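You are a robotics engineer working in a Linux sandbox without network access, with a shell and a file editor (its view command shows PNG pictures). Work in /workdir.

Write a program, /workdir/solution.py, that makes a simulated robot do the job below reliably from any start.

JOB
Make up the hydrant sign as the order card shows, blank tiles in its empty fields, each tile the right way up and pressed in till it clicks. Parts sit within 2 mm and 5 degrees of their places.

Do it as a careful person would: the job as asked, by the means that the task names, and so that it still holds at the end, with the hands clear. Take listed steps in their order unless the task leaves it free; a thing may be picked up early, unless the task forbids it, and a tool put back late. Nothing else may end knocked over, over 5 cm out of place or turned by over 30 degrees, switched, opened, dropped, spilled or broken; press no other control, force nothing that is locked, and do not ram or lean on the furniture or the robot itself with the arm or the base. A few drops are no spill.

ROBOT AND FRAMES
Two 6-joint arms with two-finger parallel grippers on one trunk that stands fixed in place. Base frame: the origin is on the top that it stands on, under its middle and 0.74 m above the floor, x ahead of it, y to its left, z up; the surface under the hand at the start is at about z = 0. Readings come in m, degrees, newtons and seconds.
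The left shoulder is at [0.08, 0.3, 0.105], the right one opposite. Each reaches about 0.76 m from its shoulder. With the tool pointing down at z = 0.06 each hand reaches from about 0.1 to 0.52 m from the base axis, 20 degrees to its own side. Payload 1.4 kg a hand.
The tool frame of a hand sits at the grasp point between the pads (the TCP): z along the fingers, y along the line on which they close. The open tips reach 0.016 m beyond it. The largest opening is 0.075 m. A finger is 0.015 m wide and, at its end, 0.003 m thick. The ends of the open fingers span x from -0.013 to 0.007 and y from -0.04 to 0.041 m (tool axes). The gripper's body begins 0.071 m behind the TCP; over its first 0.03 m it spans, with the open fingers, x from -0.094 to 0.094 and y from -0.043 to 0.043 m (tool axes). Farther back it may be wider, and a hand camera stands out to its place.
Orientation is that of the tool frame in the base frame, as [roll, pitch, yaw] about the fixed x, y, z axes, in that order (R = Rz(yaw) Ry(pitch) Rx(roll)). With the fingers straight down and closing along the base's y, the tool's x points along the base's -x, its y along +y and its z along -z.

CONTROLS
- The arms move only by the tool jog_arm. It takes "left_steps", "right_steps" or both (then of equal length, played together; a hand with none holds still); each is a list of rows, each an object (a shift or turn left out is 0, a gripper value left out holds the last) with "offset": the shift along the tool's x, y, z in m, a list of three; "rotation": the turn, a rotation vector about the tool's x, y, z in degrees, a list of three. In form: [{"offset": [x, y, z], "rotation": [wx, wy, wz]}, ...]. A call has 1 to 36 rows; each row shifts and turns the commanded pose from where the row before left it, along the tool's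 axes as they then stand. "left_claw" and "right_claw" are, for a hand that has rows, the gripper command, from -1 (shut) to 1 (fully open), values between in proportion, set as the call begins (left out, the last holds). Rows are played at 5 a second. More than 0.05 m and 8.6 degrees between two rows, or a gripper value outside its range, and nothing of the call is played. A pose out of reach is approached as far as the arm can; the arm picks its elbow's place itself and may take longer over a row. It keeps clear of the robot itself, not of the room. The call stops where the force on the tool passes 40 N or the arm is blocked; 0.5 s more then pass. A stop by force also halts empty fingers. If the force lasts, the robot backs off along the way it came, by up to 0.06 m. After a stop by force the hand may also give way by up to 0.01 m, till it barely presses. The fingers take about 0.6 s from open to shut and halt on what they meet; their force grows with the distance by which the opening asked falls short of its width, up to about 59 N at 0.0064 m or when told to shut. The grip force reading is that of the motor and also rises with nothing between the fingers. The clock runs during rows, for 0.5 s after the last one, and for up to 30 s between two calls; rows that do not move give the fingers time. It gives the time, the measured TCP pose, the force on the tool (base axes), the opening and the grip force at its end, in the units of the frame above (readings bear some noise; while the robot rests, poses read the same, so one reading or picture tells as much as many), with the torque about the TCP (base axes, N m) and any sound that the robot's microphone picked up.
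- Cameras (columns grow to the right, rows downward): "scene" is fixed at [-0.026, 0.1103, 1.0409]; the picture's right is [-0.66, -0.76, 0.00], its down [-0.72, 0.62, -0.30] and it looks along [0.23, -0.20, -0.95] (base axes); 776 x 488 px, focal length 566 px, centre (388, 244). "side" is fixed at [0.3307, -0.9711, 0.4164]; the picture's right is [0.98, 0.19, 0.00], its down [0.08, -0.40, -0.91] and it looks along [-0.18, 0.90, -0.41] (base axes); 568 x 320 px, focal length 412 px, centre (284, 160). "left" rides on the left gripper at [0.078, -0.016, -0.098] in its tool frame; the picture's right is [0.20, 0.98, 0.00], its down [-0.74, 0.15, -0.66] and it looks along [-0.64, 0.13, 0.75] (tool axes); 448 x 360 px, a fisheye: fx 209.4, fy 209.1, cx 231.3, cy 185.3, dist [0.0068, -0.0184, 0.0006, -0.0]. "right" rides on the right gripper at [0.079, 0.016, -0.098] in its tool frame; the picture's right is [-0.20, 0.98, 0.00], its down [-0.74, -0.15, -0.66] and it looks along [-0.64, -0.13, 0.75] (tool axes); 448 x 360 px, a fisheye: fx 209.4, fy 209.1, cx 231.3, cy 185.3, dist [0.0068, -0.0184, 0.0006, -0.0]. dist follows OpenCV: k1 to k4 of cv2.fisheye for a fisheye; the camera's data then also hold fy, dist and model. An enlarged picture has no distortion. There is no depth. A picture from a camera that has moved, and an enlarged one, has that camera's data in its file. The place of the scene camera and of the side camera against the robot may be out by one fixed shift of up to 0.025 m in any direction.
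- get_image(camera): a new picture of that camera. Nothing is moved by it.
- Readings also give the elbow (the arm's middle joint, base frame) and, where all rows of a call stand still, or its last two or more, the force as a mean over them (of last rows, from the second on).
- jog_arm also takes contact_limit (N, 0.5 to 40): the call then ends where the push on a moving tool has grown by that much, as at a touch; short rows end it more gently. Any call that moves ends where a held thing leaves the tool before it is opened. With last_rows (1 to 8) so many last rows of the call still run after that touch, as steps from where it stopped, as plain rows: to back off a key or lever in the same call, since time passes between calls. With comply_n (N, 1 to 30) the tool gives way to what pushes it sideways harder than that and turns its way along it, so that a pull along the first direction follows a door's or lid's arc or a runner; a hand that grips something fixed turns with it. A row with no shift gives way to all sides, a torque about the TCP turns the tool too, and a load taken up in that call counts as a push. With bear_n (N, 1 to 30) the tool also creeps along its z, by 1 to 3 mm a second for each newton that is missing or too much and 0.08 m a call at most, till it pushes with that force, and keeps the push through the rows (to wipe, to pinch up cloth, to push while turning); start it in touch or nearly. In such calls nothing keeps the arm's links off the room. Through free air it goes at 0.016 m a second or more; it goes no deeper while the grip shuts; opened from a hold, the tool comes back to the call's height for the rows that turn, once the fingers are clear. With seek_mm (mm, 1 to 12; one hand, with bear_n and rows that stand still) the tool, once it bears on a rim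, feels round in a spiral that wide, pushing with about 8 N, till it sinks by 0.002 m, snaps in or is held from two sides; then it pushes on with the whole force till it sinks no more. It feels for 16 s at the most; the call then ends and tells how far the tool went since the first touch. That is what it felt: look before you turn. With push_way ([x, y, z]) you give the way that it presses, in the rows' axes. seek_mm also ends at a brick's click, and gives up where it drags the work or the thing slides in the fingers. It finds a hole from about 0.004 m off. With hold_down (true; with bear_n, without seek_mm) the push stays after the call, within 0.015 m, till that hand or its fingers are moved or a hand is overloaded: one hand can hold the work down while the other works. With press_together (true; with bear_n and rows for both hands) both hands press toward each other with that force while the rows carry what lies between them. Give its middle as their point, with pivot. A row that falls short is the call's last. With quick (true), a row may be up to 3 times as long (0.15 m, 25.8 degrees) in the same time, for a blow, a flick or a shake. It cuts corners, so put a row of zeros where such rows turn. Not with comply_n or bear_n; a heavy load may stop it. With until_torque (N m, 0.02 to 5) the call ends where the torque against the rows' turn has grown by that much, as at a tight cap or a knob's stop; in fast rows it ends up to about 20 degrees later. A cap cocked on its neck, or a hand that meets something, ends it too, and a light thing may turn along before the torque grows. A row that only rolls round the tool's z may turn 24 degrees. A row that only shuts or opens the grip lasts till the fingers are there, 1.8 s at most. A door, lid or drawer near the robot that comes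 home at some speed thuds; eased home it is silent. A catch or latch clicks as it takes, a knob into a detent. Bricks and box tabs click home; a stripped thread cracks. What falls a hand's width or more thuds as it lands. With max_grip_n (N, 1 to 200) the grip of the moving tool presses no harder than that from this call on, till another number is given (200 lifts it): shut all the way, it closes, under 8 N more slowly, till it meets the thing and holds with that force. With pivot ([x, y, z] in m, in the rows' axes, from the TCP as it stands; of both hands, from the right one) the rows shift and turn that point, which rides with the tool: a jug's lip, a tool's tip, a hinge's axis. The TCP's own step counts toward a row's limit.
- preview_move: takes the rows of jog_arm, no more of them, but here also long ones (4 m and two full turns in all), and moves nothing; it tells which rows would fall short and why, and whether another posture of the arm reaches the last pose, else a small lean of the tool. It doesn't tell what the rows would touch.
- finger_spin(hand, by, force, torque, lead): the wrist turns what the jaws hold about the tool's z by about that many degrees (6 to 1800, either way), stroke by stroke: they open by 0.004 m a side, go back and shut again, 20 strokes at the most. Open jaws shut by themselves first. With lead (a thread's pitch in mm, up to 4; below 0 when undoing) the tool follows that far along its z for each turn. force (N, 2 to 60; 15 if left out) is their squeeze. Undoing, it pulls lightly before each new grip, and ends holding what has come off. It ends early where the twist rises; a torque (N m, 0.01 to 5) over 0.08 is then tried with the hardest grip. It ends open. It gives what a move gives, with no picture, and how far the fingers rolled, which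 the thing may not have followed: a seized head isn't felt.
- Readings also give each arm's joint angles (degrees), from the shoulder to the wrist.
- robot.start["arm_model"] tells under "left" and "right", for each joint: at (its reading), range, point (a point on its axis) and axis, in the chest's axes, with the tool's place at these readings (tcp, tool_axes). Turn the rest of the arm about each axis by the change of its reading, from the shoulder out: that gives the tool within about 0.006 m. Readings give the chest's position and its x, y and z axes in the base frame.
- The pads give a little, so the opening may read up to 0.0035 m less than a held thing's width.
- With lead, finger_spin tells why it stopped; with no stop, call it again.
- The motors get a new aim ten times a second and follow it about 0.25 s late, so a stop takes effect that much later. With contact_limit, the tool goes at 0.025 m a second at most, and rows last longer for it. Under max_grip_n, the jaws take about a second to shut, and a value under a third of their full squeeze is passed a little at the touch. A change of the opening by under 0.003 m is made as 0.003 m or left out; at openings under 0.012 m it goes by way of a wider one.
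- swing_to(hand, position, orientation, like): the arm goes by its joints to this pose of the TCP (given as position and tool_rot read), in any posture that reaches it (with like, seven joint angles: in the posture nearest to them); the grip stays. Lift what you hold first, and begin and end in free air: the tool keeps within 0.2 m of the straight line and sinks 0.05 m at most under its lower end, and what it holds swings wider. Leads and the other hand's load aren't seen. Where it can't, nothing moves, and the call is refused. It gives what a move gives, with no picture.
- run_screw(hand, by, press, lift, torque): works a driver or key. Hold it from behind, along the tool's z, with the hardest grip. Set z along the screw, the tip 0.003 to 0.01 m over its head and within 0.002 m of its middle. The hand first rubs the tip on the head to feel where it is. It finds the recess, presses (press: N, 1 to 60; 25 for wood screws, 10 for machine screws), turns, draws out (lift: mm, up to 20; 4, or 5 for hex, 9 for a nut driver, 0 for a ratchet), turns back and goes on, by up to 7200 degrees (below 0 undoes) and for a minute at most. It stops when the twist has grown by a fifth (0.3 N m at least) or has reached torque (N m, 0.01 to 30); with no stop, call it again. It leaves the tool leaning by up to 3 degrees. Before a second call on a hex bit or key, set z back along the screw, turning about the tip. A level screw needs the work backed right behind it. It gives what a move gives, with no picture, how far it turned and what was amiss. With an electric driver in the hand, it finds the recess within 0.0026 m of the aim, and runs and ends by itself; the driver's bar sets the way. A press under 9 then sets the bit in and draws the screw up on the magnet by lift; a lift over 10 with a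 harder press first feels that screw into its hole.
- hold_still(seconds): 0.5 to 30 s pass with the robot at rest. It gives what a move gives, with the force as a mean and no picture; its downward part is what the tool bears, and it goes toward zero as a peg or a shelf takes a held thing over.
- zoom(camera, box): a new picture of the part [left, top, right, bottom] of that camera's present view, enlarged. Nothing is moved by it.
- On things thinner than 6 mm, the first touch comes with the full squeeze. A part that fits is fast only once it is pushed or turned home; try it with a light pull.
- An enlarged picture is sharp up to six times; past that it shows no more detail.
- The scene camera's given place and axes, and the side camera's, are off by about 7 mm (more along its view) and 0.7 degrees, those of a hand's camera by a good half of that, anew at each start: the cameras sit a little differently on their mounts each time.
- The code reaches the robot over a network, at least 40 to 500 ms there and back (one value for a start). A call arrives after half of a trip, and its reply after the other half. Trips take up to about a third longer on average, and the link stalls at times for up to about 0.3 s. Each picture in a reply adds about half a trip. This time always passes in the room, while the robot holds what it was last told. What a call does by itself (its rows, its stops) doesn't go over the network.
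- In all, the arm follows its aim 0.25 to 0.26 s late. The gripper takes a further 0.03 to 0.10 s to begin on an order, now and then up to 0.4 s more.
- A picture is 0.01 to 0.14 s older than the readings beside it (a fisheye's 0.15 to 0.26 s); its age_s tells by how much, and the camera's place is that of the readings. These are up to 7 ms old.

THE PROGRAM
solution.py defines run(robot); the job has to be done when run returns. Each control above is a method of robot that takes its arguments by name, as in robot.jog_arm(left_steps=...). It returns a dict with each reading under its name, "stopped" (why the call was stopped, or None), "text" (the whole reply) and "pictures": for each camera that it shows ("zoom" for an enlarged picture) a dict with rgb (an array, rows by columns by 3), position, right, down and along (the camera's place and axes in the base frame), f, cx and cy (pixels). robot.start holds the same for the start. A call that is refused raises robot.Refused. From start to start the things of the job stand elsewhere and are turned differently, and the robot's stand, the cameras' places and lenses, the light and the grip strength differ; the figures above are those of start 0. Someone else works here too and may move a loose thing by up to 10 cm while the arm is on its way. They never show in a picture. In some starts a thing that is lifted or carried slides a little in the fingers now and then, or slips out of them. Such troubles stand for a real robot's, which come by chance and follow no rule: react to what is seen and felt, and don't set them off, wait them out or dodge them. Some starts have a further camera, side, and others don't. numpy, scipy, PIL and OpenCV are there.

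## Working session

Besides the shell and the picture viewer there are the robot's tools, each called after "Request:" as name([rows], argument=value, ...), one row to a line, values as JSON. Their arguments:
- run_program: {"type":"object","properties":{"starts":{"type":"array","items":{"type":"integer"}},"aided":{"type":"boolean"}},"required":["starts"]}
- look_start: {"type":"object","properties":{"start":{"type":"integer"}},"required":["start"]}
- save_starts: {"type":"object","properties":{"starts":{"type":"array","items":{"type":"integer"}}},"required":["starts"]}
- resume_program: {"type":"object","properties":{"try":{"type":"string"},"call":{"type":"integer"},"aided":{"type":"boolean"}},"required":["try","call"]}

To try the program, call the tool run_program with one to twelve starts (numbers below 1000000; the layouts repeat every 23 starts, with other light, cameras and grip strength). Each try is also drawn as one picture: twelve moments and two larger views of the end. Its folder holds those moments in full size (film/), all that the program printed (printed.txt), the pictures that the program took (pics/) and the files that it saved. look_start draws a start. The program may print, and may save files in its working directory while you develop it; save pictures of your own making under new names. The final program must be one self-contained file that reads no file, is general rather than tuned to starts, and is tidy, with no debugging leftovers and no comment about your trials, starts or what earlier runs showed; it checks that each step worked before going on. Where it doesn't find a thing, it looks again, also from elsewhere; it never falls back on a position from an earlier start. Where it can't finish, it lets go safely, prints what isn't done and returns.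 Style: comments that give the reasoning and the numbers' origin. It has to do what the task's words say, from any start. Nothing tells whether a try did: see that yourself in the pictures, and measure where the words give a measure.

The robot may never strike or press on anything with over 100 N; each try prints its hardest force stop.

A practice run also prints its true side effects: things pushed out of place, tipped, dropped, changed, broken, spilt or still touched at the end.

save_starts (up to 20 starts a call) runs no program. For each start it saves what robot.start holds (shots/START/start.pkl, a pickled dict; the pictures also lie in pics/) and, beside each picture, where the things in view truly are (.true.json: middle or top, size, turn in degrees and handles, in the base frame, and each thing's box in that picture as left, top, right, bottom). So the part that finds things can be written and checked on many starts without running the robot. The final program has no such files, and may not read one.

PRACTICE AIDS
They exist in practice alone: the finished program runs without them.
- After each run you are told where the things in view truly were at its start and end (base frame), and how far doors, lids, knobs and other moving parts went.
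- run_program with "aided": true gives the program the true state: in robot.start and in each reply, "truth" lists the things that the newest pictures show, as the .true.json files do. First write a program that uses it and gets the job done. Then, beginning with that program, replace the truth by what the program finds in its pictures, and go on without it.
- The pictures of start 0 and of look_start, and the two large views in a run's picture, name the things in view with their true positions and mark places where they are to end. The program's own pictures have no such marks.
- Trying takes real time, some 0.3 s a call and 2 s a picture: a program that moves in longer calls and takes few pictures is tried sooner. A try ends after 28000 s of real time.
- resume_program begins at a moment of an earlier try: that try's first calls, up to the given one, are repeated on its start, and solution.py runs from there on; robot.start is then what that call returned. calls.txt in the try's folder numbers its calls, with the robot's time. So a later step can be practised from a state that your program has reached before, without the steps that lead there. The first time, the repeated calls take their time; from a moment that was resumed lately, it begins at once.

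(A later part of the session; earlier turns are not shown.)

```bash
cd /workdir && cat src/40_job.py
```

```text
# ---------------------------------------------------------------------------
# The job
# ---------------------------------------------------------------------------
FOLDED = np.array([0.0, 0.0, 100.0, 80.0, 90.0, 0.0])  # hand down, 0.25 m from the shoulder and 0.15 m up
ASIDE = np.r_[-70.0, FOLDED[1:]]  # the same, swung outward: clear of the scene camera's sight of the sign
PARKED = np.array([-120.0, 10.0, 95.0, 75.0, 90.0, 0.0])  # outward and back, clear of the scene camera's sight


def pointing_down(x, y, tips, yaw):
    """The tool with its fingertips at a height and its camera toward a yaw."""
    return level(x, y, tips + TIPS, yaw) @ POINT_DOWN


FINGER_GAP = 5.5
BACK = 3.5
ELBOW_ROOM = 210.0
SAME_INK = 0.13
ASTRAY = 30.0


class Grip:
    """A way to hold a tile, with the camera toward a yaw in the tile's frame.

    Close to the robot's body the hand has to come askew, and leaning away from its camera's side.
    """

    def __init__(self, size, yaw, skew=0, lean=0):
        self.yaw, self.plain = yaw, yaw % 180 == 0 and skew == lean == 0
        self.width = size[0] if yaw % 180 else size[1]
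        # The fingers are 15 mm wide; askew, they meet the tile with their edges.
        self.widest = (self.width + 15 * abs(np.sin(np.radians(skew)))) / np.cos(np.radians(skew))
        self.opening = self.widest + 2 * FINGER_GAP
        hand = shift(z=abs(lean) / 20) @ pose(turn_by((0, -lean, 0))) @ pointing_down(0, 0, 0, 0)
        # Only a tile that goes into its recess needs the fingertips at an exact height over its foot.
        height, self.leeway = (GRIP, 1.2) if self.plain else (2.8, 2.0)
        self.tool = level(0, 0, height - THICK, yaw + skew) @ hand
        self.squared = level(0, 0, height - THICK, yaw) @ hand  # when the fingers have turned the tile


def grips_for(size):
    """All grips, the plainest first. Askew, the fingers would miss the ends of a long tile."""
    return [Grip(size, yaw, skew, lean) for skew in (0, 15, -15, 28, -28, 38, -38, 47, -47) for lean in (0, 15, -22, 25)
            for yaw in (0, 180, 90, 270) if abs(skew) <= 25 * (size[1] / size[0]) ** (1 if yaw % 180 else -1)]


def seat(field):
    """The pose of a field's tile when it is home."""
    return shift(*FIELDS[field][:2], PROUD)


def touching(field, other):
    """Whether only a rib lies between two fields."""
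    return 0 <= other < len(FIELDS) and 0 <= field < len(FIELDS) and norm(np.subtract(FIELDS[field][:2], FIELDS[other][:2])) < 30


def tipped(field, way, back, depth, share=1.0):
    """A tile with its corner toward `way` lowest, `back` short of the recess's corner and `depth` in it."""
    x, y, size = FIELDS[field]
    corner = np.r_[way * size / 2, -THICK]
    slopes = np.degrees(2.2 / np.array(size)) * way * share
    tilt = turn_by((-slopes[1], slopes[0], 0))
    return pose(tilt, np.r_[(x, y) + corner[:2] - way * back, -depth] - tilt @ corner)


def pointing_at(place, target):
    """The tool at a place with its fingers toward a target and its camera above them."""
    way = np.subtract(target, place)
    return (level(*place, np.degrees(np.arctan2(way[1], way[0])) + 180) @ POINT_DOWN
            @ pose(turn_by((0, -np.degrees(np.arccos(-way[2] / norm(way))), 0))))


class Job:
    def __init__(self, robot):
        self.robot = robot
        self.arms = [Arm(robot, name) for name in ("left", "right")]
        self.working = None  # the arm that is out of its parking place
        self.scene = self.scene_view = self.base = self.card = self.order = None
        self.before = None  # the scene camera's picture of the holder when all was last in order there
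        self.loose = []  # the tiles on the table
        self.filled = set()  # the fields that hold their tile
        self.carried = None  # the tile in the working hand, its pose in the tool's frame, and the grip's yaw
        self.last = None  # the tile that was last taken up and has not been set
        self.reached = {}  # which arm gets to which field with which grip
        self.failed = []  # the grips that did not work out

    # -- keeping clear --
    def blocks(self):
        """The holder, the sign and the tiles in it, each as the pose of its top and its size."""
        return [(shift(z=top), size) for size, top in STAND] + [(seat(field), FIELDS[field][2]) for field in self.filled]

    def heights(self, points):
        """How high the table, the holder or the sign is under some points."""
        heights = np.full(len(points), TABLE)
        hollows = [(shift(x, y, -RECESS), np.add(size, PLAY)) for field, (x, y, size) in enumerate(FIELDS) if field not in self.filled]
        for top, size in self.blocks() + hollows:
            heights[rectangle_distance(points - top[:3, 3], size) < 0] = top[2, 3]
        return heights

    def clearance(self, arm, angles, opening, tiles=()):
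        """The least distance in mm of the hand from the card, the sign, the mast and the given tiles."""
        tool = arm.tool(angles)
        body = [(x, y, z) for x in (-94, 0) for y in (-52, 0, 52) for z in (-75, -115)]
        camera = [(x, y, z) for x in (70, 98) for y in (-30, 30) for z in (-85, -120)]
        points = carry(tool, np.r_[finger_points(opening, -1), finger_points(opening, 1), body, camera])
        wrist = carry(inverse(arm.sign), arm.chain(angles + arm.offsets)[2][3:])
        radii = np.r_[np.zeros(len(points)), 50, 50, 40]
        points = np.r_[points, wrist]
        plates = [(self.base @ shift(*other.points[0, :2], FOOT_PLATE[1]), FOOT_PLATE[0]) for other in self.arms]
        gaps = []
        for top, size in self.blocks() + plates + [(tile.place, tile.size) for tile in tiles]:
            local = carry(inverse(top), points)
            gaps.append(np.maximum(rectangle_distance(local, size), local[:, 2]))
        posts = [(self.base[:2, 3], 35)] + [(other.foot()[:2], 70) for other in self.arms if other is not arm]
        gaps += [np.linalg.norm(points[:, :2] - middle, axis=1) - radius for middle, radius in posts]
        if self.card is not None:  # the card with its stand fills all that lies behind its board
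            left, right, bottom, top = CARD_BOARD
            x, y, z = carry(inverse(self.card), points).T
            gaps.append(np.max([z, left - x, x - right, y - top], axis=0) - 6)
        return float((np.min(gaps, axis=0) - radii).min())

    def sweep(self, arm, start, end):
        """From one posture to another by the joints, but with the fingertips' height changing evenly."""
        heights = [arm.tool(angles)[2, 3] for angles in (start, end)]
        count = int(np.max(np.abs(end - start) / (5, 5, 6, 6, 6, 7))) + 1
        path = []
        for share in np.arange(1, count + 1) / count:
            angles = start + share * (end - start)
            tool = arm.tool(angles)
            levelled = arm.solve(shift(z=np.interp(share, (0, 1), heights) - tool[2, 3]) @ tool, margin=0)
            path.append(angles if levelled is None else levelled)
        return path

    def route(self, arm, goal, opening):
        """A way to a posture over all that lies on the table, round the card and the arm's own foot."""
        def stop(angles, drawn_in):
            tool = arm.lifted(arm.tool(angles))
            return arm.reach(arm.outward(tool, max(-drawn_in, ELBOW_ROOM - arm.radius(tool))))

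        tool = arm.tool(arm.aim)
        lift = arm.straight(tool, arm.lifted(tool), 10) if tool[2, 3] < TRAVEL + TIPS - 5 else [arm.aim]
        width = max(arm.opening(), opening or 0)
        needed = min(12, self.clearance(arm, lift[-1], width) - 3, self.clearance(arm, goal, width) - 3)
        for drawn_in in (0, 40, 80, 130, 200):
            with suppress(Trouble):
                stops = [lift[-1], stop(lift[-1], drawn_in), stop(goal, drawn_in), goal]
                path = [angles for start, end in zip(stops, stops[1:]) if norm(end - start) > 0.5
                        for angles in self.sweep(arm, start, end)]
                if all(self.clearance(arm, angles, width) >= needed for angles in path):
                    return lift + path
        raise Trouble(f"no clear way for the {arm.name} arm")

    def travel(self, arm, goal, opening=None):
        self.call_up(arm)
        if not arm.play(self.route(arm, goal, opening), opening):
            if arm.radius(arm.tool()) < CRAMPED:  # get out of the corner, or the next way ends there too
                arm.play([arm.reach(arm.outward(arm.tool(), 15))] * 2)
            raise Trouble(f"the {arm.name} arm was stopped on its way")
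        arm.swing(goal)

    def call_up(self, arm):
        """Only one arm is over the table at a time, so the two never meet."""
        if self.working is not arm:
            self.park()
            arm.swing(ASIDE)
            self.working = arm

    def park(self):
        arm = self.working
        if arm is not None:
            self.travel(arm, ASIDE)
            arm.swing(PARKED)
            self.working = None

    # -- the sign, the card and the tiles from afar --
    def scene_zoom(self, box):
        return Picture(self.robot.zoom(camera="scene", box=box)["pictures"]["zoom"])

    def find_sign(self):
        """Find the sign with the scene camera or else with a hand's. From here on its middle is the origin of all places."""
        def lying(picture):
            return [picture.camera @ view for view in framed_fields(picture) if tilt_of(picture.camera @ view) < 15]

        self.scene = Picture(self.robot.get_image(camera="scene")["pictures"]["scene"])
        signs = lying(self.scene)
        for arm, swivel in product(self.arms, (25, 55)):
            if not signs:
                for angles in (ASIDE, FOLDED, np.r_[swivel, 0, 100, 50, 90, 0]):  # the fingers 30 degrees forward
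                    arm.swing(angles)
                signs = [level(*sign[:2, 3], SIGN_HEIGHT, yaw_of(sign)) for sign in lying(arm.look(arm.TABLE_BOX)[0])]
                for angles in (FOLDED, ASIDE, PARKED):
                    arm.swing(angles)
        if not signs:
            raise Trouble("the sign is not to be seen")
        guess = inverse(self.scene.camera) @ signs[0]
        picture = self.scene_zoom(self.scene.box_round(guess, box_corners(np.add(SIGN, 40))))
        self.scene_view, agreement = search_sign(picture, [guess @ level(0, 0, 0, yaw) for yaw in (0, -4, 4)])
        if agreement < 0.6:
            raise Trouble("the sign does not have the expected fields")
        sign = self.scene.camera @ self.scene_view
        dbg('sign', agreement, untwist(sign), untwist(signs[0]))  #DBG
        for arm in self.arms:
            # The camera's place is out by some centimetres, but the sign's height is known.
            arm.sign = level(*sign[:2, 3], SIGN_HEIGHT, yaw_of(sign))
        self.find_base()

    def find_base(self):
        """The robot's base frame, from where the two arms find their feet."""
        found, given = np.array([arm.foot() for arm in self.arms]), np.array([arm.points[0] for arm in self.arms])
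        yaws = [np.degrees(np.arctan2(*(feet[0] - feet[1])[1::-1])) for feet in (found, given)]
        self.base = level(*found.mean(0), yaws[0] - yaws[1]) @ shift(*-given.mean(0))

    def glance(self):
        """A picture of the holder with nothing in the way."""
        self.park()
        picture = self.scene_zoom(self.scene.box_round(self.scene_view, box_corners(np.add(HOLDER, 90))))
        overlay('glance', picture)  #DBG
        return picture

    def read_card(self, picture, world, enlarge):
        """Take the order from a picture that shows the card's whole frame. Returns whether it does."""
        for view in framed_fields(picture):
            if tilt_of(inverse(world) @ view) < 25:
                continue
            close = enlarge(view)
            view, agreement = fit_edges(close, view, lambda eye: PRINT_EDGES, (5, 3, 2), np.full(6, 100.0))
            dbg('card', agreement); overlay('card', close, (view, PRINT_EDGES))  #DBG
            if agreement > 0.9:
                self.order = [read_ink(close, view @ shift(x, y), size) for x, y, size in FIELDS]
                # The card's drawing is larger than the sign, so it is farther off than it seems.
                self.card = inverse(world) @ pose(view[:3, :3], CARD_SCALE * view[:3, 3])
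                dbg('card at', untwist(self.card))  #DBG
                return True
        return False

    def find_card(self):
        """Read the card with the scene camera or, where that does not see all of it, with a hand's."""
        frame = box_corners(SIGN)[:4]
        self.park()
        if self.read_card(self.scene, self.scene_view, lambda view: self.scene_zoom(self.scene.box_round(view, frame))):
            return
        for aside in (0, -100, 100):
            for arm in sorted(self.arms, key=lambda arm: abs(arm.foot()[0])):
                # From above the sign's near edge, with the fingers pointing at where a card behind it stands.
                angles = arm.solve(pointing_at((np.clip(arm.foot()[0], -80, 80), -70, 230), (aside, 240, 150)))
                if angles is None:
                    continue
                self.travel(arm, FOLDED)
                arm.swing(angles)
                arm.wait(1)
                picture, _, world = arm.look([90, 10, 370, 190])
                overlay('cardwide', picture)  #DBG
                found = self.read_card(picture, world, lambda view: arm.look(arm.lens.box_round(view, frame))[0])
                arm.swing(FOLDED)
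                if found:
                    return
        raise Trouble("the order card is not to be seen whole")

    def survey(self):
        """Find the loose tiles with the scene camera, in overlapping enlarged pictures."""
        self.park()
        tiles = []
        size = np.array([self.scene.width, self.scene.height])
        for corner in [(x, y) for x in (0, 0.3, 0.6) for y in (0, 0.3, 0.6)]:
            box = np.r_[size * corner, size * np.add(corner, 0.4)].astype(int)
            ground = self.scene.on_plane(self.scene_view @ shift(z=TABLE), box[[0, 1, 2, 1, 2, 3, 0, 3]].reshape(4, 2))
            reach = carry(self.base, [(0, -750, 0), (620, 750, 0)])  # what either hand can get to
            low = np.maximum(ground[:, :2].min(0), reach[:, :2].min(0))
            high = np.minimum(ground[:, :2].max(0), reach[:, :2].max(0))
            if (high - low).min() < 60:
                continue
            picture = self.scene_zoom(box.tolist())
            found = find_tiles(picture, self.scene_view, (low + high) / 2, 2 * ((high - low) // 2),
                               picture.cover(self.standing(self.scene_view) + self.links(self.scene_view)))
            overlay('survey', picture, *[(self.scene_view @ t.place, tile_edges(t.size)) for t in found])  #DBG
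            tiles += found
        # Of a tile that still lies where it did, what a close look told is kept.
        self.loose = [old for old in self.loose if old.visited and any(
            old.distance(tile) < 12 and abs(np.sin(np.radians(yaw_of(old.place) - yaw_of(tile.place)))) < 0.25 for tile in tiles)]
        self.note(tiles, 12)

    def note(self, tiles, apart):
        """Add those tiles to the loose ones that lie so far apart from them. Returns the new ones."""
        known = len(self.loose)
        for tile in sorted(tiles, key=lambda tile: -tile.agreement):
            if all(tile.distance(other) > apart for other in self.loose):
                self.loose.append(tile)
        return self.loose[known:]

    def inspect(self, tiles):
        """While any tile is missing, read the print of these from close by."""
        for tile in tiles:
            if self.missing() and not tile.visited:
                for grip, arm in product(grips_for(tile.size), self.by_turn()):
                    if self.can_grip(arm, tile, tile.place, grip, -4) and self.rehearse(arm, tile.place, grip):
                        dbg('INSPECT', arm.name, tile.size, untwist(tile.place))  #DBG
                        with suppress(Trouble):
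                            self.behold(arm, tile, grip)
                        break

    def search(self):
        """Look for missing tiles with the hands' cameras: among those with an unclear print, then all over the table."""
        self.inspect([tile for tile in self.loose if not self.fields_for(tile)])
        # Five ways out from each arm's foot, and the hand 0.18 and 0.33 m out: the pictures overlap.
        for arm, swivel, bend in product(self.by_turn(), (-75, -40, -5, 30, 65), ((22, 74, 82), (-15, 110, 85))):
            angles = np.r_[swivel, bend, FOLDED[4:]]
            if self.missing() and self.clearance(arm, angles, OPENING) > 20:
                self.travel(arm, angles, OPENING)
                arm.wait(1)
                picture, _, world = arm.look(arm.TABLE_BOX)
                middle = picture.on_plane(world @ shift(z=TABLE), [(picture.width / 2, picture.height / 2)])[0]
                found = find_tiles(picture, world, middle, (440, 440), picture.cover(arm.fingers() + self.standing(world), 4))
                overlay('search', picture, *[(world @ t.place, tile_edges(t.size)) for t in found])  #DBG
                self.inspect(self.note(found, ASTRAY))
        self.inspect(self.loose)

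    def standing(self, world):
        """The sign and the card as bodies in a picture: their white is no tile."""
        bodies = [(world, box_corners(SIGN, PROUD, 0))]
        if self.card is not None:
            left, right, bottom, top = CARD_BOARD
            bodies.append((world @ self.card, np.array([(x, y, 0) for x in (left, right) for y in (bottom, top)])))
        return bodies

    def links(self, world):
        """The upper arms and forearms as bodies in a picture: they are white as well."""
        cube = np.array(list(product((-36, 36), repeat=3)))
        joints = [(world @ inverse(arm.sign), arm.chain(arm.aim + arm.offsets)[2]) for arm in self.arms]
        return [(view, np.r_[points[k] + cube, points[k + 1] + cube]) for view, points in joints for k in (1, 2)]

    def fields_for(self, tile):
        """The fields that a tile belongs in, each with the turn that sets it the right way up."""
        if tile.doubts >= 2:
            return []
        distances = {(field, turn): ink_distance(self.order[field], ink)
                     for field in range(len(FIELDS)) if FIELDS[field][2] == tile.size
                     for turn, ink in ((0, tile.ink), (180, tile.ink[::-1, ::-1].copy()))}
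        limit = min(min(distances.values()) + 0.05, SAME_INK)
        fits = [fit for fit, distance in distances.items() if distance < limit]
        # H and 0 read the same upside down, but like all characters they are printed 0.2 mm above the middle.
        return [(field, turn) for field, turn in fits
                if (field, 180 - turn) not in fits or tile.rise * (90 - turn) >= 0]

    # -- getting to know an arm --
    def viewpoints(self, arm):
        """Tool poses over the sign and, for an arm that does not reach it, some that look at it from afar."""
        side = np.sign(arm.foot()[0])
        outward = 90 - 90 * side  # a camera at this yaw is on the arm's own side
        for x, y, tips, turn in ((30, -10, 55, 45), (30, -10, 45, 90), (60, 40, 30, 0), (-10, 40, 30, 0), (-60, -50, 30, 0),
                                 (60, -50, 30, 0), (20, -20, 35, -35), (30, 0, 30, 130), (80, 0, 30, 45), (50, -30, 30, 20)):
            yield pointing_down(side * x, y, tips, outward - side * turn)
        for out, height, spin in ((420, 110, 0), (470, 70, 30), (470, 70, -30), (350, 120, 0), (500, 60, 0), (420, 80, 40),
                                  (420, 80, -40)):
            place = np.r_[arm.foot()[:2] * (1 - out / norm(arm.foot()[:2])), height]
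            # The camera sees between the fingertips at 32 degrees to the fingers.
            yield pointing_at(place, (0, 0, 0)) @ level(0, 0, 0, spin) @ pose(turn_by((0, 32, 0)))

    def acquaint(self, arm):
        """Look at the empty sign from several postures: that tells where hand and camera truly are."""
        brightest = None
        for tool in self.viewpoints(arm):
            angles = arm.solve(tool)
            if angles is None or self.clearance(arm, angles, OPENING) < 12:
                continue
            self.travel(arm, angles, OPENING)
            arm.wait(1)
            picture, angles, view = arm.look(arm.WIDE_BOX)
            if arm.sightings:
                view, agreement = fit_edges(picture, view, sign_edges(), (12, 6, 3, 2), np.full(6, 100.0),
                                            picture.cover(arm.fingers(), 10))
            if not arm.sightings or agreement < 0.7:  # most of the error is in the wrist's pitch
                view, agreement = search_sign(picture, [
                    inverse(arm.tool(angles + (0, 0, 0, pitch, 0, 0)) @ arm.mount) @ level(0, 0, z, yaw)
                    for pitch in (-6, -3, 0, 3, 6) for z in (-8, 0, 8) for yaw in (-3, 0, 3)])
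            dbg(arm.name, 'sight', agreement, angles); overlay('cal', picture, (view, sign_edges()))  #DBG
            if agreement > 0.7:
                arm.sightings.append((angles, view))
                arm.calibrate()
            red = picture.rgb[..., 0].astype(np.float32)  # in red, all of the sign is lighter than the fingers
            brightest = red if brightest is None else np.maximum(brightest, red)
            corners = [find_tip_corners(picture, brightest, arm.mount, shade) for shade in (0.35, 0.5, 0.65)]
            dbg('tips', np.ptp(corners, axis=0).ravel())  #DBG
            if len(arm.sightings) >= 6 and np.ptp(corners, axis=0).max() < 2:
                break  # nothing dark behind the fingertips blurs their outline any more
        if len(arm.sightings) >= 3:
            arm.tips = picture, corners[1]
            arm.calibrate()
            keep('tips_' + arm.name, (picture.__dict__, brightest, arm.tips[1], arm.mount, arm.given_mount))  #DBG

    def prepare(self):
        for arm in self.arms:
            arm.swing(FOLDED)
            arm.swing(ASIDE)
            arm.swing(PARKED)
        self.find_sign()
        self.find_card()
        for arm in self.arms:
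            self.acquaint(arm)
        self.find_base()
        self.find_card()  # a hand that is not yet known misplaces it by some centimetres
        self.survey()
        self.before = self.glance()
        dbg('loose', len(self.loose), self.missing())  #DBG
        self.search()
```

```bash
cd /workdir && cat src/50_handle.py
```

```text
    # -- taking a tile --
    def behold(self, arm, tile, grip):
        """Bring the hand over a tile and renew what is known of it. Returns its place as this arm finds it."""
        self.travel(arm, arm.reach(arm.lifted(tile.place @ grip.tool)), grip.opening)
        arm.wait(1)
        picture, _, world = arm.look([140, 60, 320, 240])
        found = find_tiles(picture, world, tile.place[:2, 3], (160, 160), picture.cover(arm.fingers() + self.standing(world), 4), True)
        overlay('tiles', picture, *[(world @ t.place, tile_edges(t.size)) for t in found])  #DBG
        seen, tile.visited = min(found, key=tile.distance, default=None), True
        if seen is None or tile.distance(seen) > ASTRAY:
            tile.doubts += 1
            raise Trouble("a tile is not where it was seen")
        if abs(yaw_of(inverse(tile.place) @ seen.place)) > 90:
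            seen.turn()
        dbg('seen', seen.agreement, untwist(inverse(tile.place) @ seen.place), seen.size, 'rise', ink_rise(picture, world @ seen.place, seen.size))  #DBG
        # Up to 10 mm are this arm's own error, which the tile's neighbours share.
        if seen.size != tile.size or tile.distance(seen) > 10 or abs(yaw_of(inverse(tile.place) @ seen.place)) > 5:
            tile.size, tile.place = seen.size, level(*seen.place[:2, 3], TABLE + THICK, yaw_of(seen.place))
        elif grip.plain:  # the camera is then as far from the tile's top as from its foot
            tile.rise = ink_rise(picture, world @ seen.place, tile.size)
        tile.ink = seen.ink
        return seen.place

    def settle(self, arm, tile, place, grip):
        """Lower the open fingers beside a tile on the table. Returns its pose in the tool's frame."""
        bias = 0.0
        for _ in range(10):
            arm.creep(arm.reach(shift(z=bias) @ place @ grip.tool))
            picture, _, world = arm.look(arm.NEAR_BOX)
            view, agreement = fit_tile(picture, world @ place, tile.size, ON_TABLE, picture.cover(arm.fingers(), 4))
            overlay('near', picture, (view, tile_edges(tile.size)))  #DBG
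            if agreement < 0.7:
                raise Trouble("a tile has gone from under the hand")
            place, held = inverse(world) @ view, arm.mount @ view
            off = untwist(inverse(grip.tool @ held))
            dbg('near', bias, agreement, 'place', untwist(place), 'off', off)  #DBG
            if np.abs(off[:2]).max() < 2.5 and abs(off[2]) < grip.leeway and np.abs(off[3:5]).max() < 2:
                return held
            # Small moves stick and jump, so each try is a new descent.
            bias = np.clip(bias - 0.3 * off[2], -2, 2)
            arm.play([arm.reach(arm.lifted(place @ grip.tool, 18))] * 2)
        raise Trouble("the fingers do not settle beside a tile")

    def take(self, arm, tile, held, grip):
        """Grip the tile between the fingers and lift it."""
        arm.wait(4, 0)
        self.loose = [other for other in self.loose if other is not tile]
        # The fingers square the tile up between them; along them it stays as it lay.
        self.carried = tile, twist(untwist(held @ grip.tool) * (1, 0, 1, 0, 1, 0)) @ inverse(grip.squared), grip
        self.last = tile
        path = arm.straight(arm.tool(), arm.lifted(arm.tool()), 8)
        arm.play(path + path[-1:])
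        self.check_hold(arm)

    def check_grip(self, arm, picture, over_table=False):
        """See how the tile sits in the hand. Returns its pose in the tool's frame."""
        tile, held, grip = self.carried
        edges = tile_edges(tile.size, over_table)
        doubt = np.array([0.5, 0.2, 0.5, 0.3, 1, 0.3] if over_table else [0.2, 0.1, 0.2, 0.2, 0.5, 0.2])
        view, agreement = fit_edges(picture, inverse(arm.mount) @ held, edges, (8, 5, 3, 2) if over_table else (5, 3, 2),
                                    doubt, picture.cover(arm.fingers(), 7 if over_table else 4))
        moved = untwist(inverse(held) @ arm.mount @ view)
        dbg('held', agreement, arm.opening(), untwist(POINT_DOWN @ arm.mount @ view), 'moved', moved)  #DBG
        overlay('held', picture, (view, edges))  #DBG
        if over_table or norm(moved[:3]) > 0.7 or norm(moved[3:]) > 2:
            self.carried = tile, arm.mount @ view, grip
        off = untwist(inverse(grip.tool @ self.carried[1]))
        if agreement < 0.4 or abs(off[0]) > 4 or abs(off[2]) > 2 or norm(off[3:]) > 6:
            raise Trouble("a tile has shifted in the fingers")
        return self.carried[1]

    def holding(self, arm):
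        """The pads give by about a millimetre."""
        return self.carried is not None and self.carried[2].width - 3.5 < arm.opening() < self.carried[2].widest + 1.5

    def check_hold(self, arm):
        if not self.holding(arm):
            raise Trouble("a tile has slipped from the fingers")

    def let_go(self, arm):
        """Open the fingers a little, with no strain left in the arm to drag the tile, and rise."""
        arm.play([arm.angles()] * 2)
        arm.wait(2, arm.opening() + 9)
        self.carried = None
        arm.creep(arm.reach(arm.lifted(arm.tool(), 12)))

    def put(self, arm, place):
        """Lay the carried tile on the table."""
        tile, held, _ = self.carried
        tool = place @ inverse(held)
        self.travel(arm, arm.reach(arm.lifted(tool)))
        self.check_hold(arm)
        low = arm.reach(shift(z=-2) @ tool)
        arm.play(arm.straight(arm.tool(), tool, 4) + [low + arm.leaning(low, np.array([0, 0, -4.0]), place[:3, 3])] * 3)
        lies = arm.tool() @ held
        dbg('put', untwist(inverse(place) @ lies), arm.force())  #DBG
        tile.place = level(*lies[:2, 3], TABLE + THICK, yaw_of(lies))
        self.let_go(arm)
        self.loose.append(tile)

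    # -- setting a tile in its field --
    def locate(self, arm):
        """The tool's true pose over the sign, what turns true poses into the arm's own, and the picture."""
        picture, angles, world = arm.look(arm.SIGN_BOX)
        bodies = [(inverse(arm.mount) @ self.carried[1], box_corners(self.carried[0].size))] if self.carried else []
        fits = []
        for x, y in product((0, -3, 3), repeat=2):  # under load the hand is up to 4 mm from where the motors tell
            view = world @ shift(x, y)
            tiles = [(view @ seat(field), box_corners(np.add(FIELDS[field][2], 2), 1, -PROUD)) for field in self.filled]
            hidden = picture.cover(arm.fingers() + bodies + tiles, 4)
            # The motors tell the tilt well. Left free at first, it would let far rims latch on to their neighbours.
            for reaches, tilt in (((9, 5), 0.02), ((3, 2, 2), 0.5)):
                view, agreement = fit_edges(picture, view, sign_edges(self.filled), reaches, np.repeat((10, tilt), 3), hidden)
            fits.append((view, agreement))
            if agreement > 0.95:
                break
        view, agreement = max(fits, key=lambda fit: fit[1])
        overlay('locate', picture, (view, sign_edges(self.filled)))  #DBG
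        tool = inverse(arm.mount @ view)
        dbg('locate', agreement, len(fits), untwist(inverse(tool) @ arm.tool(angles)), 'F', arm.force())  #DBG
        if agreement <= 0.8:
            raise Trouble("the hand's camera does not make out the sign")
        return tool, arm.tool(angles) @ inverse(tool), picture

    def insert(self, arm, field, turn):
        """Dip the carried tile's corner into its recess, slide it into the recess's corner, and level it."""
        upright = level(0, 0, 0, turn)
        held, drift = self.check_grip(arm, arm.look(arm.NEAR_BOX)[0], True) @ upright, np.eye(4)
        ways = self.corners_for(arm, field, (self.carried[2].yaw + turn) % 360)

        def aim(place, push=(0, 0), down=0.0):
            angles = arm.reach(drift @ place @ inverse(held))
            return angles + arm.leaning(angles, np.r_[way * push, -down], carry(drift @ place, (0, 0, -THICK)))

        self.travel(arm, arm.reach(arm.lifted(tipped(field, ways[0], BACK, 0) @ inverse(held))))
        for way, down in zip(cycle(ways), (5, 5, 7, 7)):
            for _ in range(4):
                self.check_hold(arm)
                arm.creep(aim(tipped(field, way, BACK, -7)))
                tool, drift, picture = self.locate(arm)
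                held = self.check_grip(arm, picture) @ upright
                off = untwist(inverse(tipped(field, way, BACK, -7)) @ tool @ held)
                dbg('hover', off)  #DBG
                if np.abs(off[:2]).max() < 2:
                    break
            path = [aim(tipped(field, way, BACK, min(depth, 2)), down=min(down, (depth + 7) / 2)) for depth in range(-5, 10, 2)]
            path += [aim(tipped(field, way, (BACK, 0), 2), (0, push), down) for push in (2, 4, 6, 6)]
            path += [aim(tipped(field, way, 0, 2), push, down) for push in ((2, 5), (4, 3), (6, 1), (6, 1), (4, 4), (1, 6), (1, 6))]
            path += [aim(tipped(field, way, 0, 2 + share, 1 - share), (2, 2), down + 2 * share) for share in (0.25, 0.5, 0.75, 1, 1)]
            # A tile that is in its recess stays there when it is pushed back.
            path += [aim(tipped(field, way, 0, 3, 0), -push, down) for push in (1, 3, 4, 4)]
            arm.play(path)
            off = untwist(inverse(seat(field)) @ self.locate(arm)[0] @ held)
            dbg('flat', field, off)  #DBG
            if np.abs(off[:2]).max() < 2.2 and off[2] < 2.8 and self.holding(arm):
                self.let_go(arm)
                return drift
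            arm.play([arm.angles()] + [arm.reach(arm.lifted(arm.tool(), 12))] * 2)
        raise Trouble("a tile does not go into its recess")

    def press(self, arm, field, drift):
        """Press a tile home with the tips of the shut fingers, harder by steps till it snaps."""
        x, y, _ = FIELDS[field]
        yaw = 180 * round(yaw_of(arm.tool()) / 180)

        def aim(tips, down=0.0):
            tool = drift @ pointing_down(x, y, tips, yaw)
            angles = arm.reach(tool)
            return angles + arm.leaning(angles, np.array([0, 0, -down]), carry(tool, (0, 0, TIPS)))

        self.filled.add(field)
        arm.play([aim(PROUD + 10)] * 3 + [aim(PROUD + 7), aim(PROUD + 4, 1), aim(PROUD + 2, 3)] + [aim(PROUD + 1, 4)] * 2, 0)
        tips = carry(self.locate(arm)[0], (0, 0, TIPS)) - (x, y, PROUD)
        dbg('touch', tips)  #DBG
        if tips[2] > 3:
            self.filled.remove(field)
            raise Trouble("a tile lies on the rim of its recess")
        for down in (12, 20, 26, 32, 38, 44, 50, 56):
            if "snap" in arm.heard or not arm.play([aim(PROUD, down - 3)] + [aim(PROUD, down)] * 2):
                break
            dbg('press', down, arm.force())  #DBG
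        arm.play([aim(PROUD, down / 2), aim(PROUD), aim(PROUD + 10), aim(TRAVEL), aim(TRAVEL)])
        if "snap" not in arm.heard:
            self.filled.remove(field)
            raise Trouble("a tile does not snap in")
```

```bash
cd /workdir && cat src/60_plan.py
```

```text
    # -- what to do next --
    def open_fields(self):
        """The fields that may be filled now.

        A tile needs room on one side to slide in, and the fingers are wider than a narrow tile: so the
        narrow fields come before their neighbours, and no empty field is left between two tiles.
        """
        def may_wait(other, field):
            beyond = 2 * other - field
            hemmed = touching(other, beyond) and (beyond in self.filled or FIELDS[beyond][2] == NARROW)
            return FIELDS[other][2] != NARROW and not hemmed

        return [field for field in range(len(FIELDS)) if field not in self.filled and all(
            may_wait(other, field) for other in (field - 1, field + 1) if touching(field, other) and other not in self.filled)]

    def missing(self):
        """The empty fields for which no tile has been found."""
        fits = np.zeros((len(self.loose), len(FIELDS)))
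        for row, tile in enumerate(self.loose):
            fits[row, [field for field, _ in self.fields_for(tile) if field not in self.filled]] = 1
        served = {field for row, field in zip(*linear_sum_assignment(-fits)) if fits[row, field]}
        return set(range(len(FIELDS))) - self.filled - served

    def has_failed(self, arm, tool):
        return any(other is arm and norm(tried[:3, 3] - tool[:3, 3]) < 8 and norm(turn_of(inverse(tried) @ tool)) < 6
                   for other, tried in self.failed)

    def can_grip(self, arm, tile, place, grip, room):
        """Whether an arm gets its open fingers round a tile at a place with that much room to spare."""
        tool = place @ grip.tool
        if self.has_failed(arm, tool):
            return False
        others = [other for other in self.loose if other is not tile and norm(other.place[:2, 3] - place[:2, 3]) < 120]
        return all(angles is not None and self.clearance(arm, angles, grip.opening, others) > room
                   for angles in (arm.solve(stop, 3) for stop in (tool, arm.lifted(tool))))

    def corners_for(self, arm, field, yaw):
        """The corners of a recess into which an arm can slide a tile: it comes from a side with no tile."""
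        tool = Grip(FIELDS[field][2], yaw).tool
        if (arm.name, field, yaw) not in self.reached:
            self.reached[arm.name, field, yaw] = [way for way in product((1, -1), repeat=2) if all(
                arm.solve(shift(z=10) @ arm.outward(tipped(field, np.array(way), 0, 0, share) @ tool, 12), 4) is not None
                for share in (0, 1))]
        return [np.array(way) for way in self.reached[arm.name, field, yaw]
                if not (touching(field, field - way[0]) and field - way[0] in self.filled)]

    def can_set(self, arm, field, yaw):
        return (len(arm.sightings) >= 3 and len(self.corners_for(arm, field, yaw)) > 0
                and not self.has_failed(arm, seat(field) @ Grip(FIELDS[field][2], yaw).tool))

    def ways_in(self, tile, place, fits, room):
        """How a tile at a place can be taken straight to one of the fields: arm, grip, field and turn."""
        grips = [Grip(tile.size, yaw) for yaw in (0, 180)]
        return ((arm, grip, field, turn) for arm in self.by_turn() for grip in grips for field, turn in fits
                if self.can_set(arm, field, (grip.yaw + turn) % 360) and self.can_grip(arm, tile, place, grip, room))

    def by_turn(self):
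        return sorted(self.arms, key=lambda arm: arm is not self.working)

    def free_places(self, tile, near):
        """Places on the table where a tile would lie well apart from all else, the nearest first."""
        spots = carry(self.base, [(x, y, 0) for x in range(150, 460, 20) for y in range(-460, 461, 20)])[:, :2]
        free = rectangle_distance(spots, HOLDER) > 40
        for other in self.loose:
            free &= (other is tile) | (np.linalg.norm(spots - other.place[:2, 3], axis=1) > 62)
        for arm in self.arms:
            free &= np.linalg.norm(spots - arm.foot()[:2], axis=1) > ELBOW_ROOM
        return sorted(spots[free], key=lambda spot: norm(spot - near[:2]))

    def relay(self, arm, tile, fits, room):
        """A grip for this arm and a place to lay a tile from where it can be taken to one of the fields."""
        grips = (grip for grip in grips_for(tile.size) if self.can_grip(arm, tile, tile.place, grip, room))
        grips = list(islice(grips, 4))
        setters = [other for other in self.arms if any(self.can_set(other, field, yaw) for field, _ in fits for yaw in (0, 180))]
        for spot in self.free_places(tile, tile.place[:3, 3]) if grips and setters else []:
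            if norm(spot - arm.foot()[:2]) > 470 or min(norm(spot - other.foot()[:2]) for other in setters) > 470:
                continue
            for turn in (0, 180, 45, -45, 135, -135, 90, -90):
                place = level(*spot, TABLE + THICK, turn)
                grip = next((grip for grip in grips if self.can_grip(arm, tile, place, grip, 8)), None)
                if grip and all(any(self.ways_in(tile, place @ level(0, 0, 0, off), fits, 8)) for off in (0, -10, 10)):
                    return grip, place
        return None

    def plan(self):
        """The next move: arm, tile, grip, and a field with the tile's turn or else a place."""
        now = self.open_fields()
        due = [(tile, [fit for fit in self.fields_for(tile) if fit[0] in now]) for tile in self.loose]
        due = [(tile, fits) for tile, fits in due if fits]
        for room in (3, 1, -1):
            ways = [(tile, fits, list(self.ways_in(tile, tile.place, fits, room))) for tile, fits in due]
            direct = {field for _, _, options in ways for _, _, field, _ in options}
            for arm in self.by_turn():
                for tile, _, options in ways:
                    for other, grip, field, turn in options:
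                        if other is arm:
                            return arm, tile, grip, (field, turn)
                for tile, fits, options in ways:
                    move = None if options or direct.issuperset(field for field, _ in fits) else self.relay(arm, tile, fits, room)
                    if move:
                        return arm, tile, *move
        return None

    def rehearse(self, arm, place, grip):
        """Ask the robot whether the hand gets down to a pose, also if that lies 8 mm nearer than thought."""
        self.call_up(arm)
        tool = place @ grip.tool
        with suppress(Trouble):
            nearer = arm.outward(tool, -8)
            if arm.allows(self.route(arm, arm.reach(arm.lifted(tool)), grip.opening) + arm.straight(arm.lifted(nearer), nearer, 15)):
                return True
        self.failed.append((arm, tool))
        return False

    def step(self, arm, tile, grip, goal):
        """Make one move of the plan. Returns whether the hand got as far as the tile."""
        to_field = isinstance(goal, tuple)
        dbg('PLAN', arm.name, tile.size, untwist(tile.place), grip.yaw, untwist(grip.tool @ POINT_DOWN)[3:], goal if to_field else untwist(goal))  #DBG
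        if not all(self.rehearse(arm, place, grip) for place in [tile.place] + [goal] * (not to_field)):
            dbg('refused')  #DBG
            return False
        fits, expected = self.fields_for(tile), tile.place
        with self.trying(arm, tile.place @ grip.tool):
            place = self.behold(arm, tile, grip)
            if tile.place is not expected or not (goal in self.fields_for(tile) if to_field else self.fields_for(tile) == fits):
                return True  # from close by it lies elsewhere, is another tile, or is the other way up
            self.take(arm, tile, self.settle(arm, tile, place, grip), grip)
        if not to_field:
            self.put(arm, goal)
            return True
        field, turn = goal
        arm.heard = ""
        with self.trying(arm, seat(field) @ level(0, 0, 0, turn) @ grip.tool):
            self.press(arm, field, self.insert(arm, field, turn))
        self.last, self.before = None, self.glance()
        checkpoint(self, f'set{len(self.filled)}')  #DBG
        return True

    @contextmanager
    def trying(self, arm, tool):
        """If this goes wrong, other ways are tried before this one again."""
        self.failed.append((arm, tool))
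        yield
        self.failed.pop()

    # -- when something has gone wrong --
    def lay_down(self):
        """Lay whatever is in the hand on the nearest free place; if the hand gets to none, right below."""
        arm = self.working
        if arm is not None and self.holding(arm):
            tile, held, grip = self.carried
            here = arm.tool() @ held
            places = (level(*spot, TABLE + THICK, turn) for spot in self.free_places(tile, here[:3, 3]) for turn in (0, 180, 90, -90))
            places = islice((place for place in places if self.can_grip(arm, tile, place, grip, 8)), 20)
            below = level(*here[:2, 3], self.heights(carry(here, box_corners(tile.size))).max() + THICK, yaw_of(here))
            self.put(arm, next((place for place in places if self.rehearse(arm, place, grip)), below))
        self.carried = None

    def fetch(self, stray):
        """Take a tile off the holder. White on white the hand's camera is no help, but here the arms are best known."""
        grips = grips_for(stray.size)
        for room, grip, arm in product((3, 1, -1, -4), grips, sorted(self.arms, key=lambda arm: norm(arm.foot() - stray.place[:3, 3]))):
            if self.can_grip(arm, stray, stray.place, grip, room) and self.rehearse(arm, stray.place, grip):
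                break
        else:
            self.failed.clear()
            raise Trouble("a tile lies on the holder where no hand gets at it")
        tool = stray.place @ grip.tool
        dbg('FETCH', arm.name, room, grip.yaw, untwist(grip.tool @ POINT_DOWN)[3:])  #DBG
        with self.trying(arm, tool):
            self.travel(arm, arm.reach(arm.lifted(tool, TRAVEL)), grip.opening)
            arm.creep(arm.reach(tool))
            dbg('down', untwist(inverse(tool) @ arm.tool()))  #DBG
            self.take(arm, stray, inverse(grip.tool), grip)
        self.lay_down()

    def clear_holder(self, proof):
        """Take the last tile off the holder, if that share of a tile's outline is new there."""
        if self.last is None:
            return
        picture = self.glance()
        stray = find_stray(self.before, picture, self.scene_view, self.last.size, self.heights)
        dbg('STRAY', stray.agreement, untwist(stray.place), self.missing()); overlay('stray', picture, (self.scene_view @ stray.place, tile_edges(stray.size)))  #DBG
        on_table = carry(stray.place, box_corners(stray.size))[:, 2].max() < TABLE + THICK + 1
        if stray.agreement > proof and not on_table:
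            self.loose = [tile for tile in self.loose if tile.distance(stray) > 15]
            self.fetch(stray)
            self.survey()

    def recover(self):
        """Lay down what is in the hand and find all tiles anew. A faint outline counts only if a tile is nowhere else."""
        self.lay_down()
        self.survey()
        self.clear_holder(0.6)
        self.search()
        if self.missing():
            self.clear_holder(0.35)

    def make_up(self):
        """Fill the fields. Four moves a tile, and a mishap with nearly every one, are more than a good run needs."""
        moves, troubles, unsure = 0, 0, False
        while len(self.filled) < len(FIELDS):
            try:
                if unsure:
                    self.recover()
                    unsure = False
                move = self.plan()
                if move is None:
                    self.forgive()
                    move = self.plan()
                if move is None:
                    troubles += 3
                    raise Trouble("no tile for an open field is in reach")
                moves += 1 if self.step(*move) else 0.05
            except Trouble as trouble:
                dbg('TROUBLE', trouble); checkpoint(self, 'trouble')  #DBG
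                troubles, unsure = troubles + 1, True
                if troubles > 14:
                    raise
            if moves > 4 * len(FIELDS):
                raise Trouble("the tiles are moved about without getting any further")

    def forgive(self):
        """With no other way left, try again what has failed before."""
        self.failed.clear()
        for tile in self.loose:
            tile.doubts = 0

    def finish(self):
        """Leave the hands empty and clear of the work, and tell what is not as the card shows."""
        for chore in (self.lay_down, self.park):
            try:
                chore()
            except Trouble as trouble:
                print(f"Not done: {trouble}.")
        wrong = set(range(len(FIELDS))) - self.filled
        if self.before is not None:
            picture = self.scene_zoom(self.scene.box_round(self.scene_view, box_corners(SIGN)))
            for field in self.filled:
                ink = read_ink(picture, self.scene_view @ seat(field), FIELDS[field][2])
                dbg('final', field, ink_distance(self.order[field], ink))  #DBG
                if ink_distance(self.order[field], ink) > 2 * SAME_INK:
                    wrong.add(field)
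        if wrong:
            print(f"Not done: fields {sorted(field + 1 for field in wrong)}, counted in reading order, are not as the card shows.")
        else:
            print("Done: every tile has snapped in, and the sign reads as the card does.")


def run(robot):
    job = Job(robot)
    try:
        job.prepare()
        checkpoint(job, 'prep'); dbg('loose', len(job.loose), job.missing())  #DBG
        job.make_up()
    except Trouble as trouble:
        print(f"Stopped: {trouble}.")
    job.finish()
    dbg('FILLED', len(job.filled))  #DBG
```

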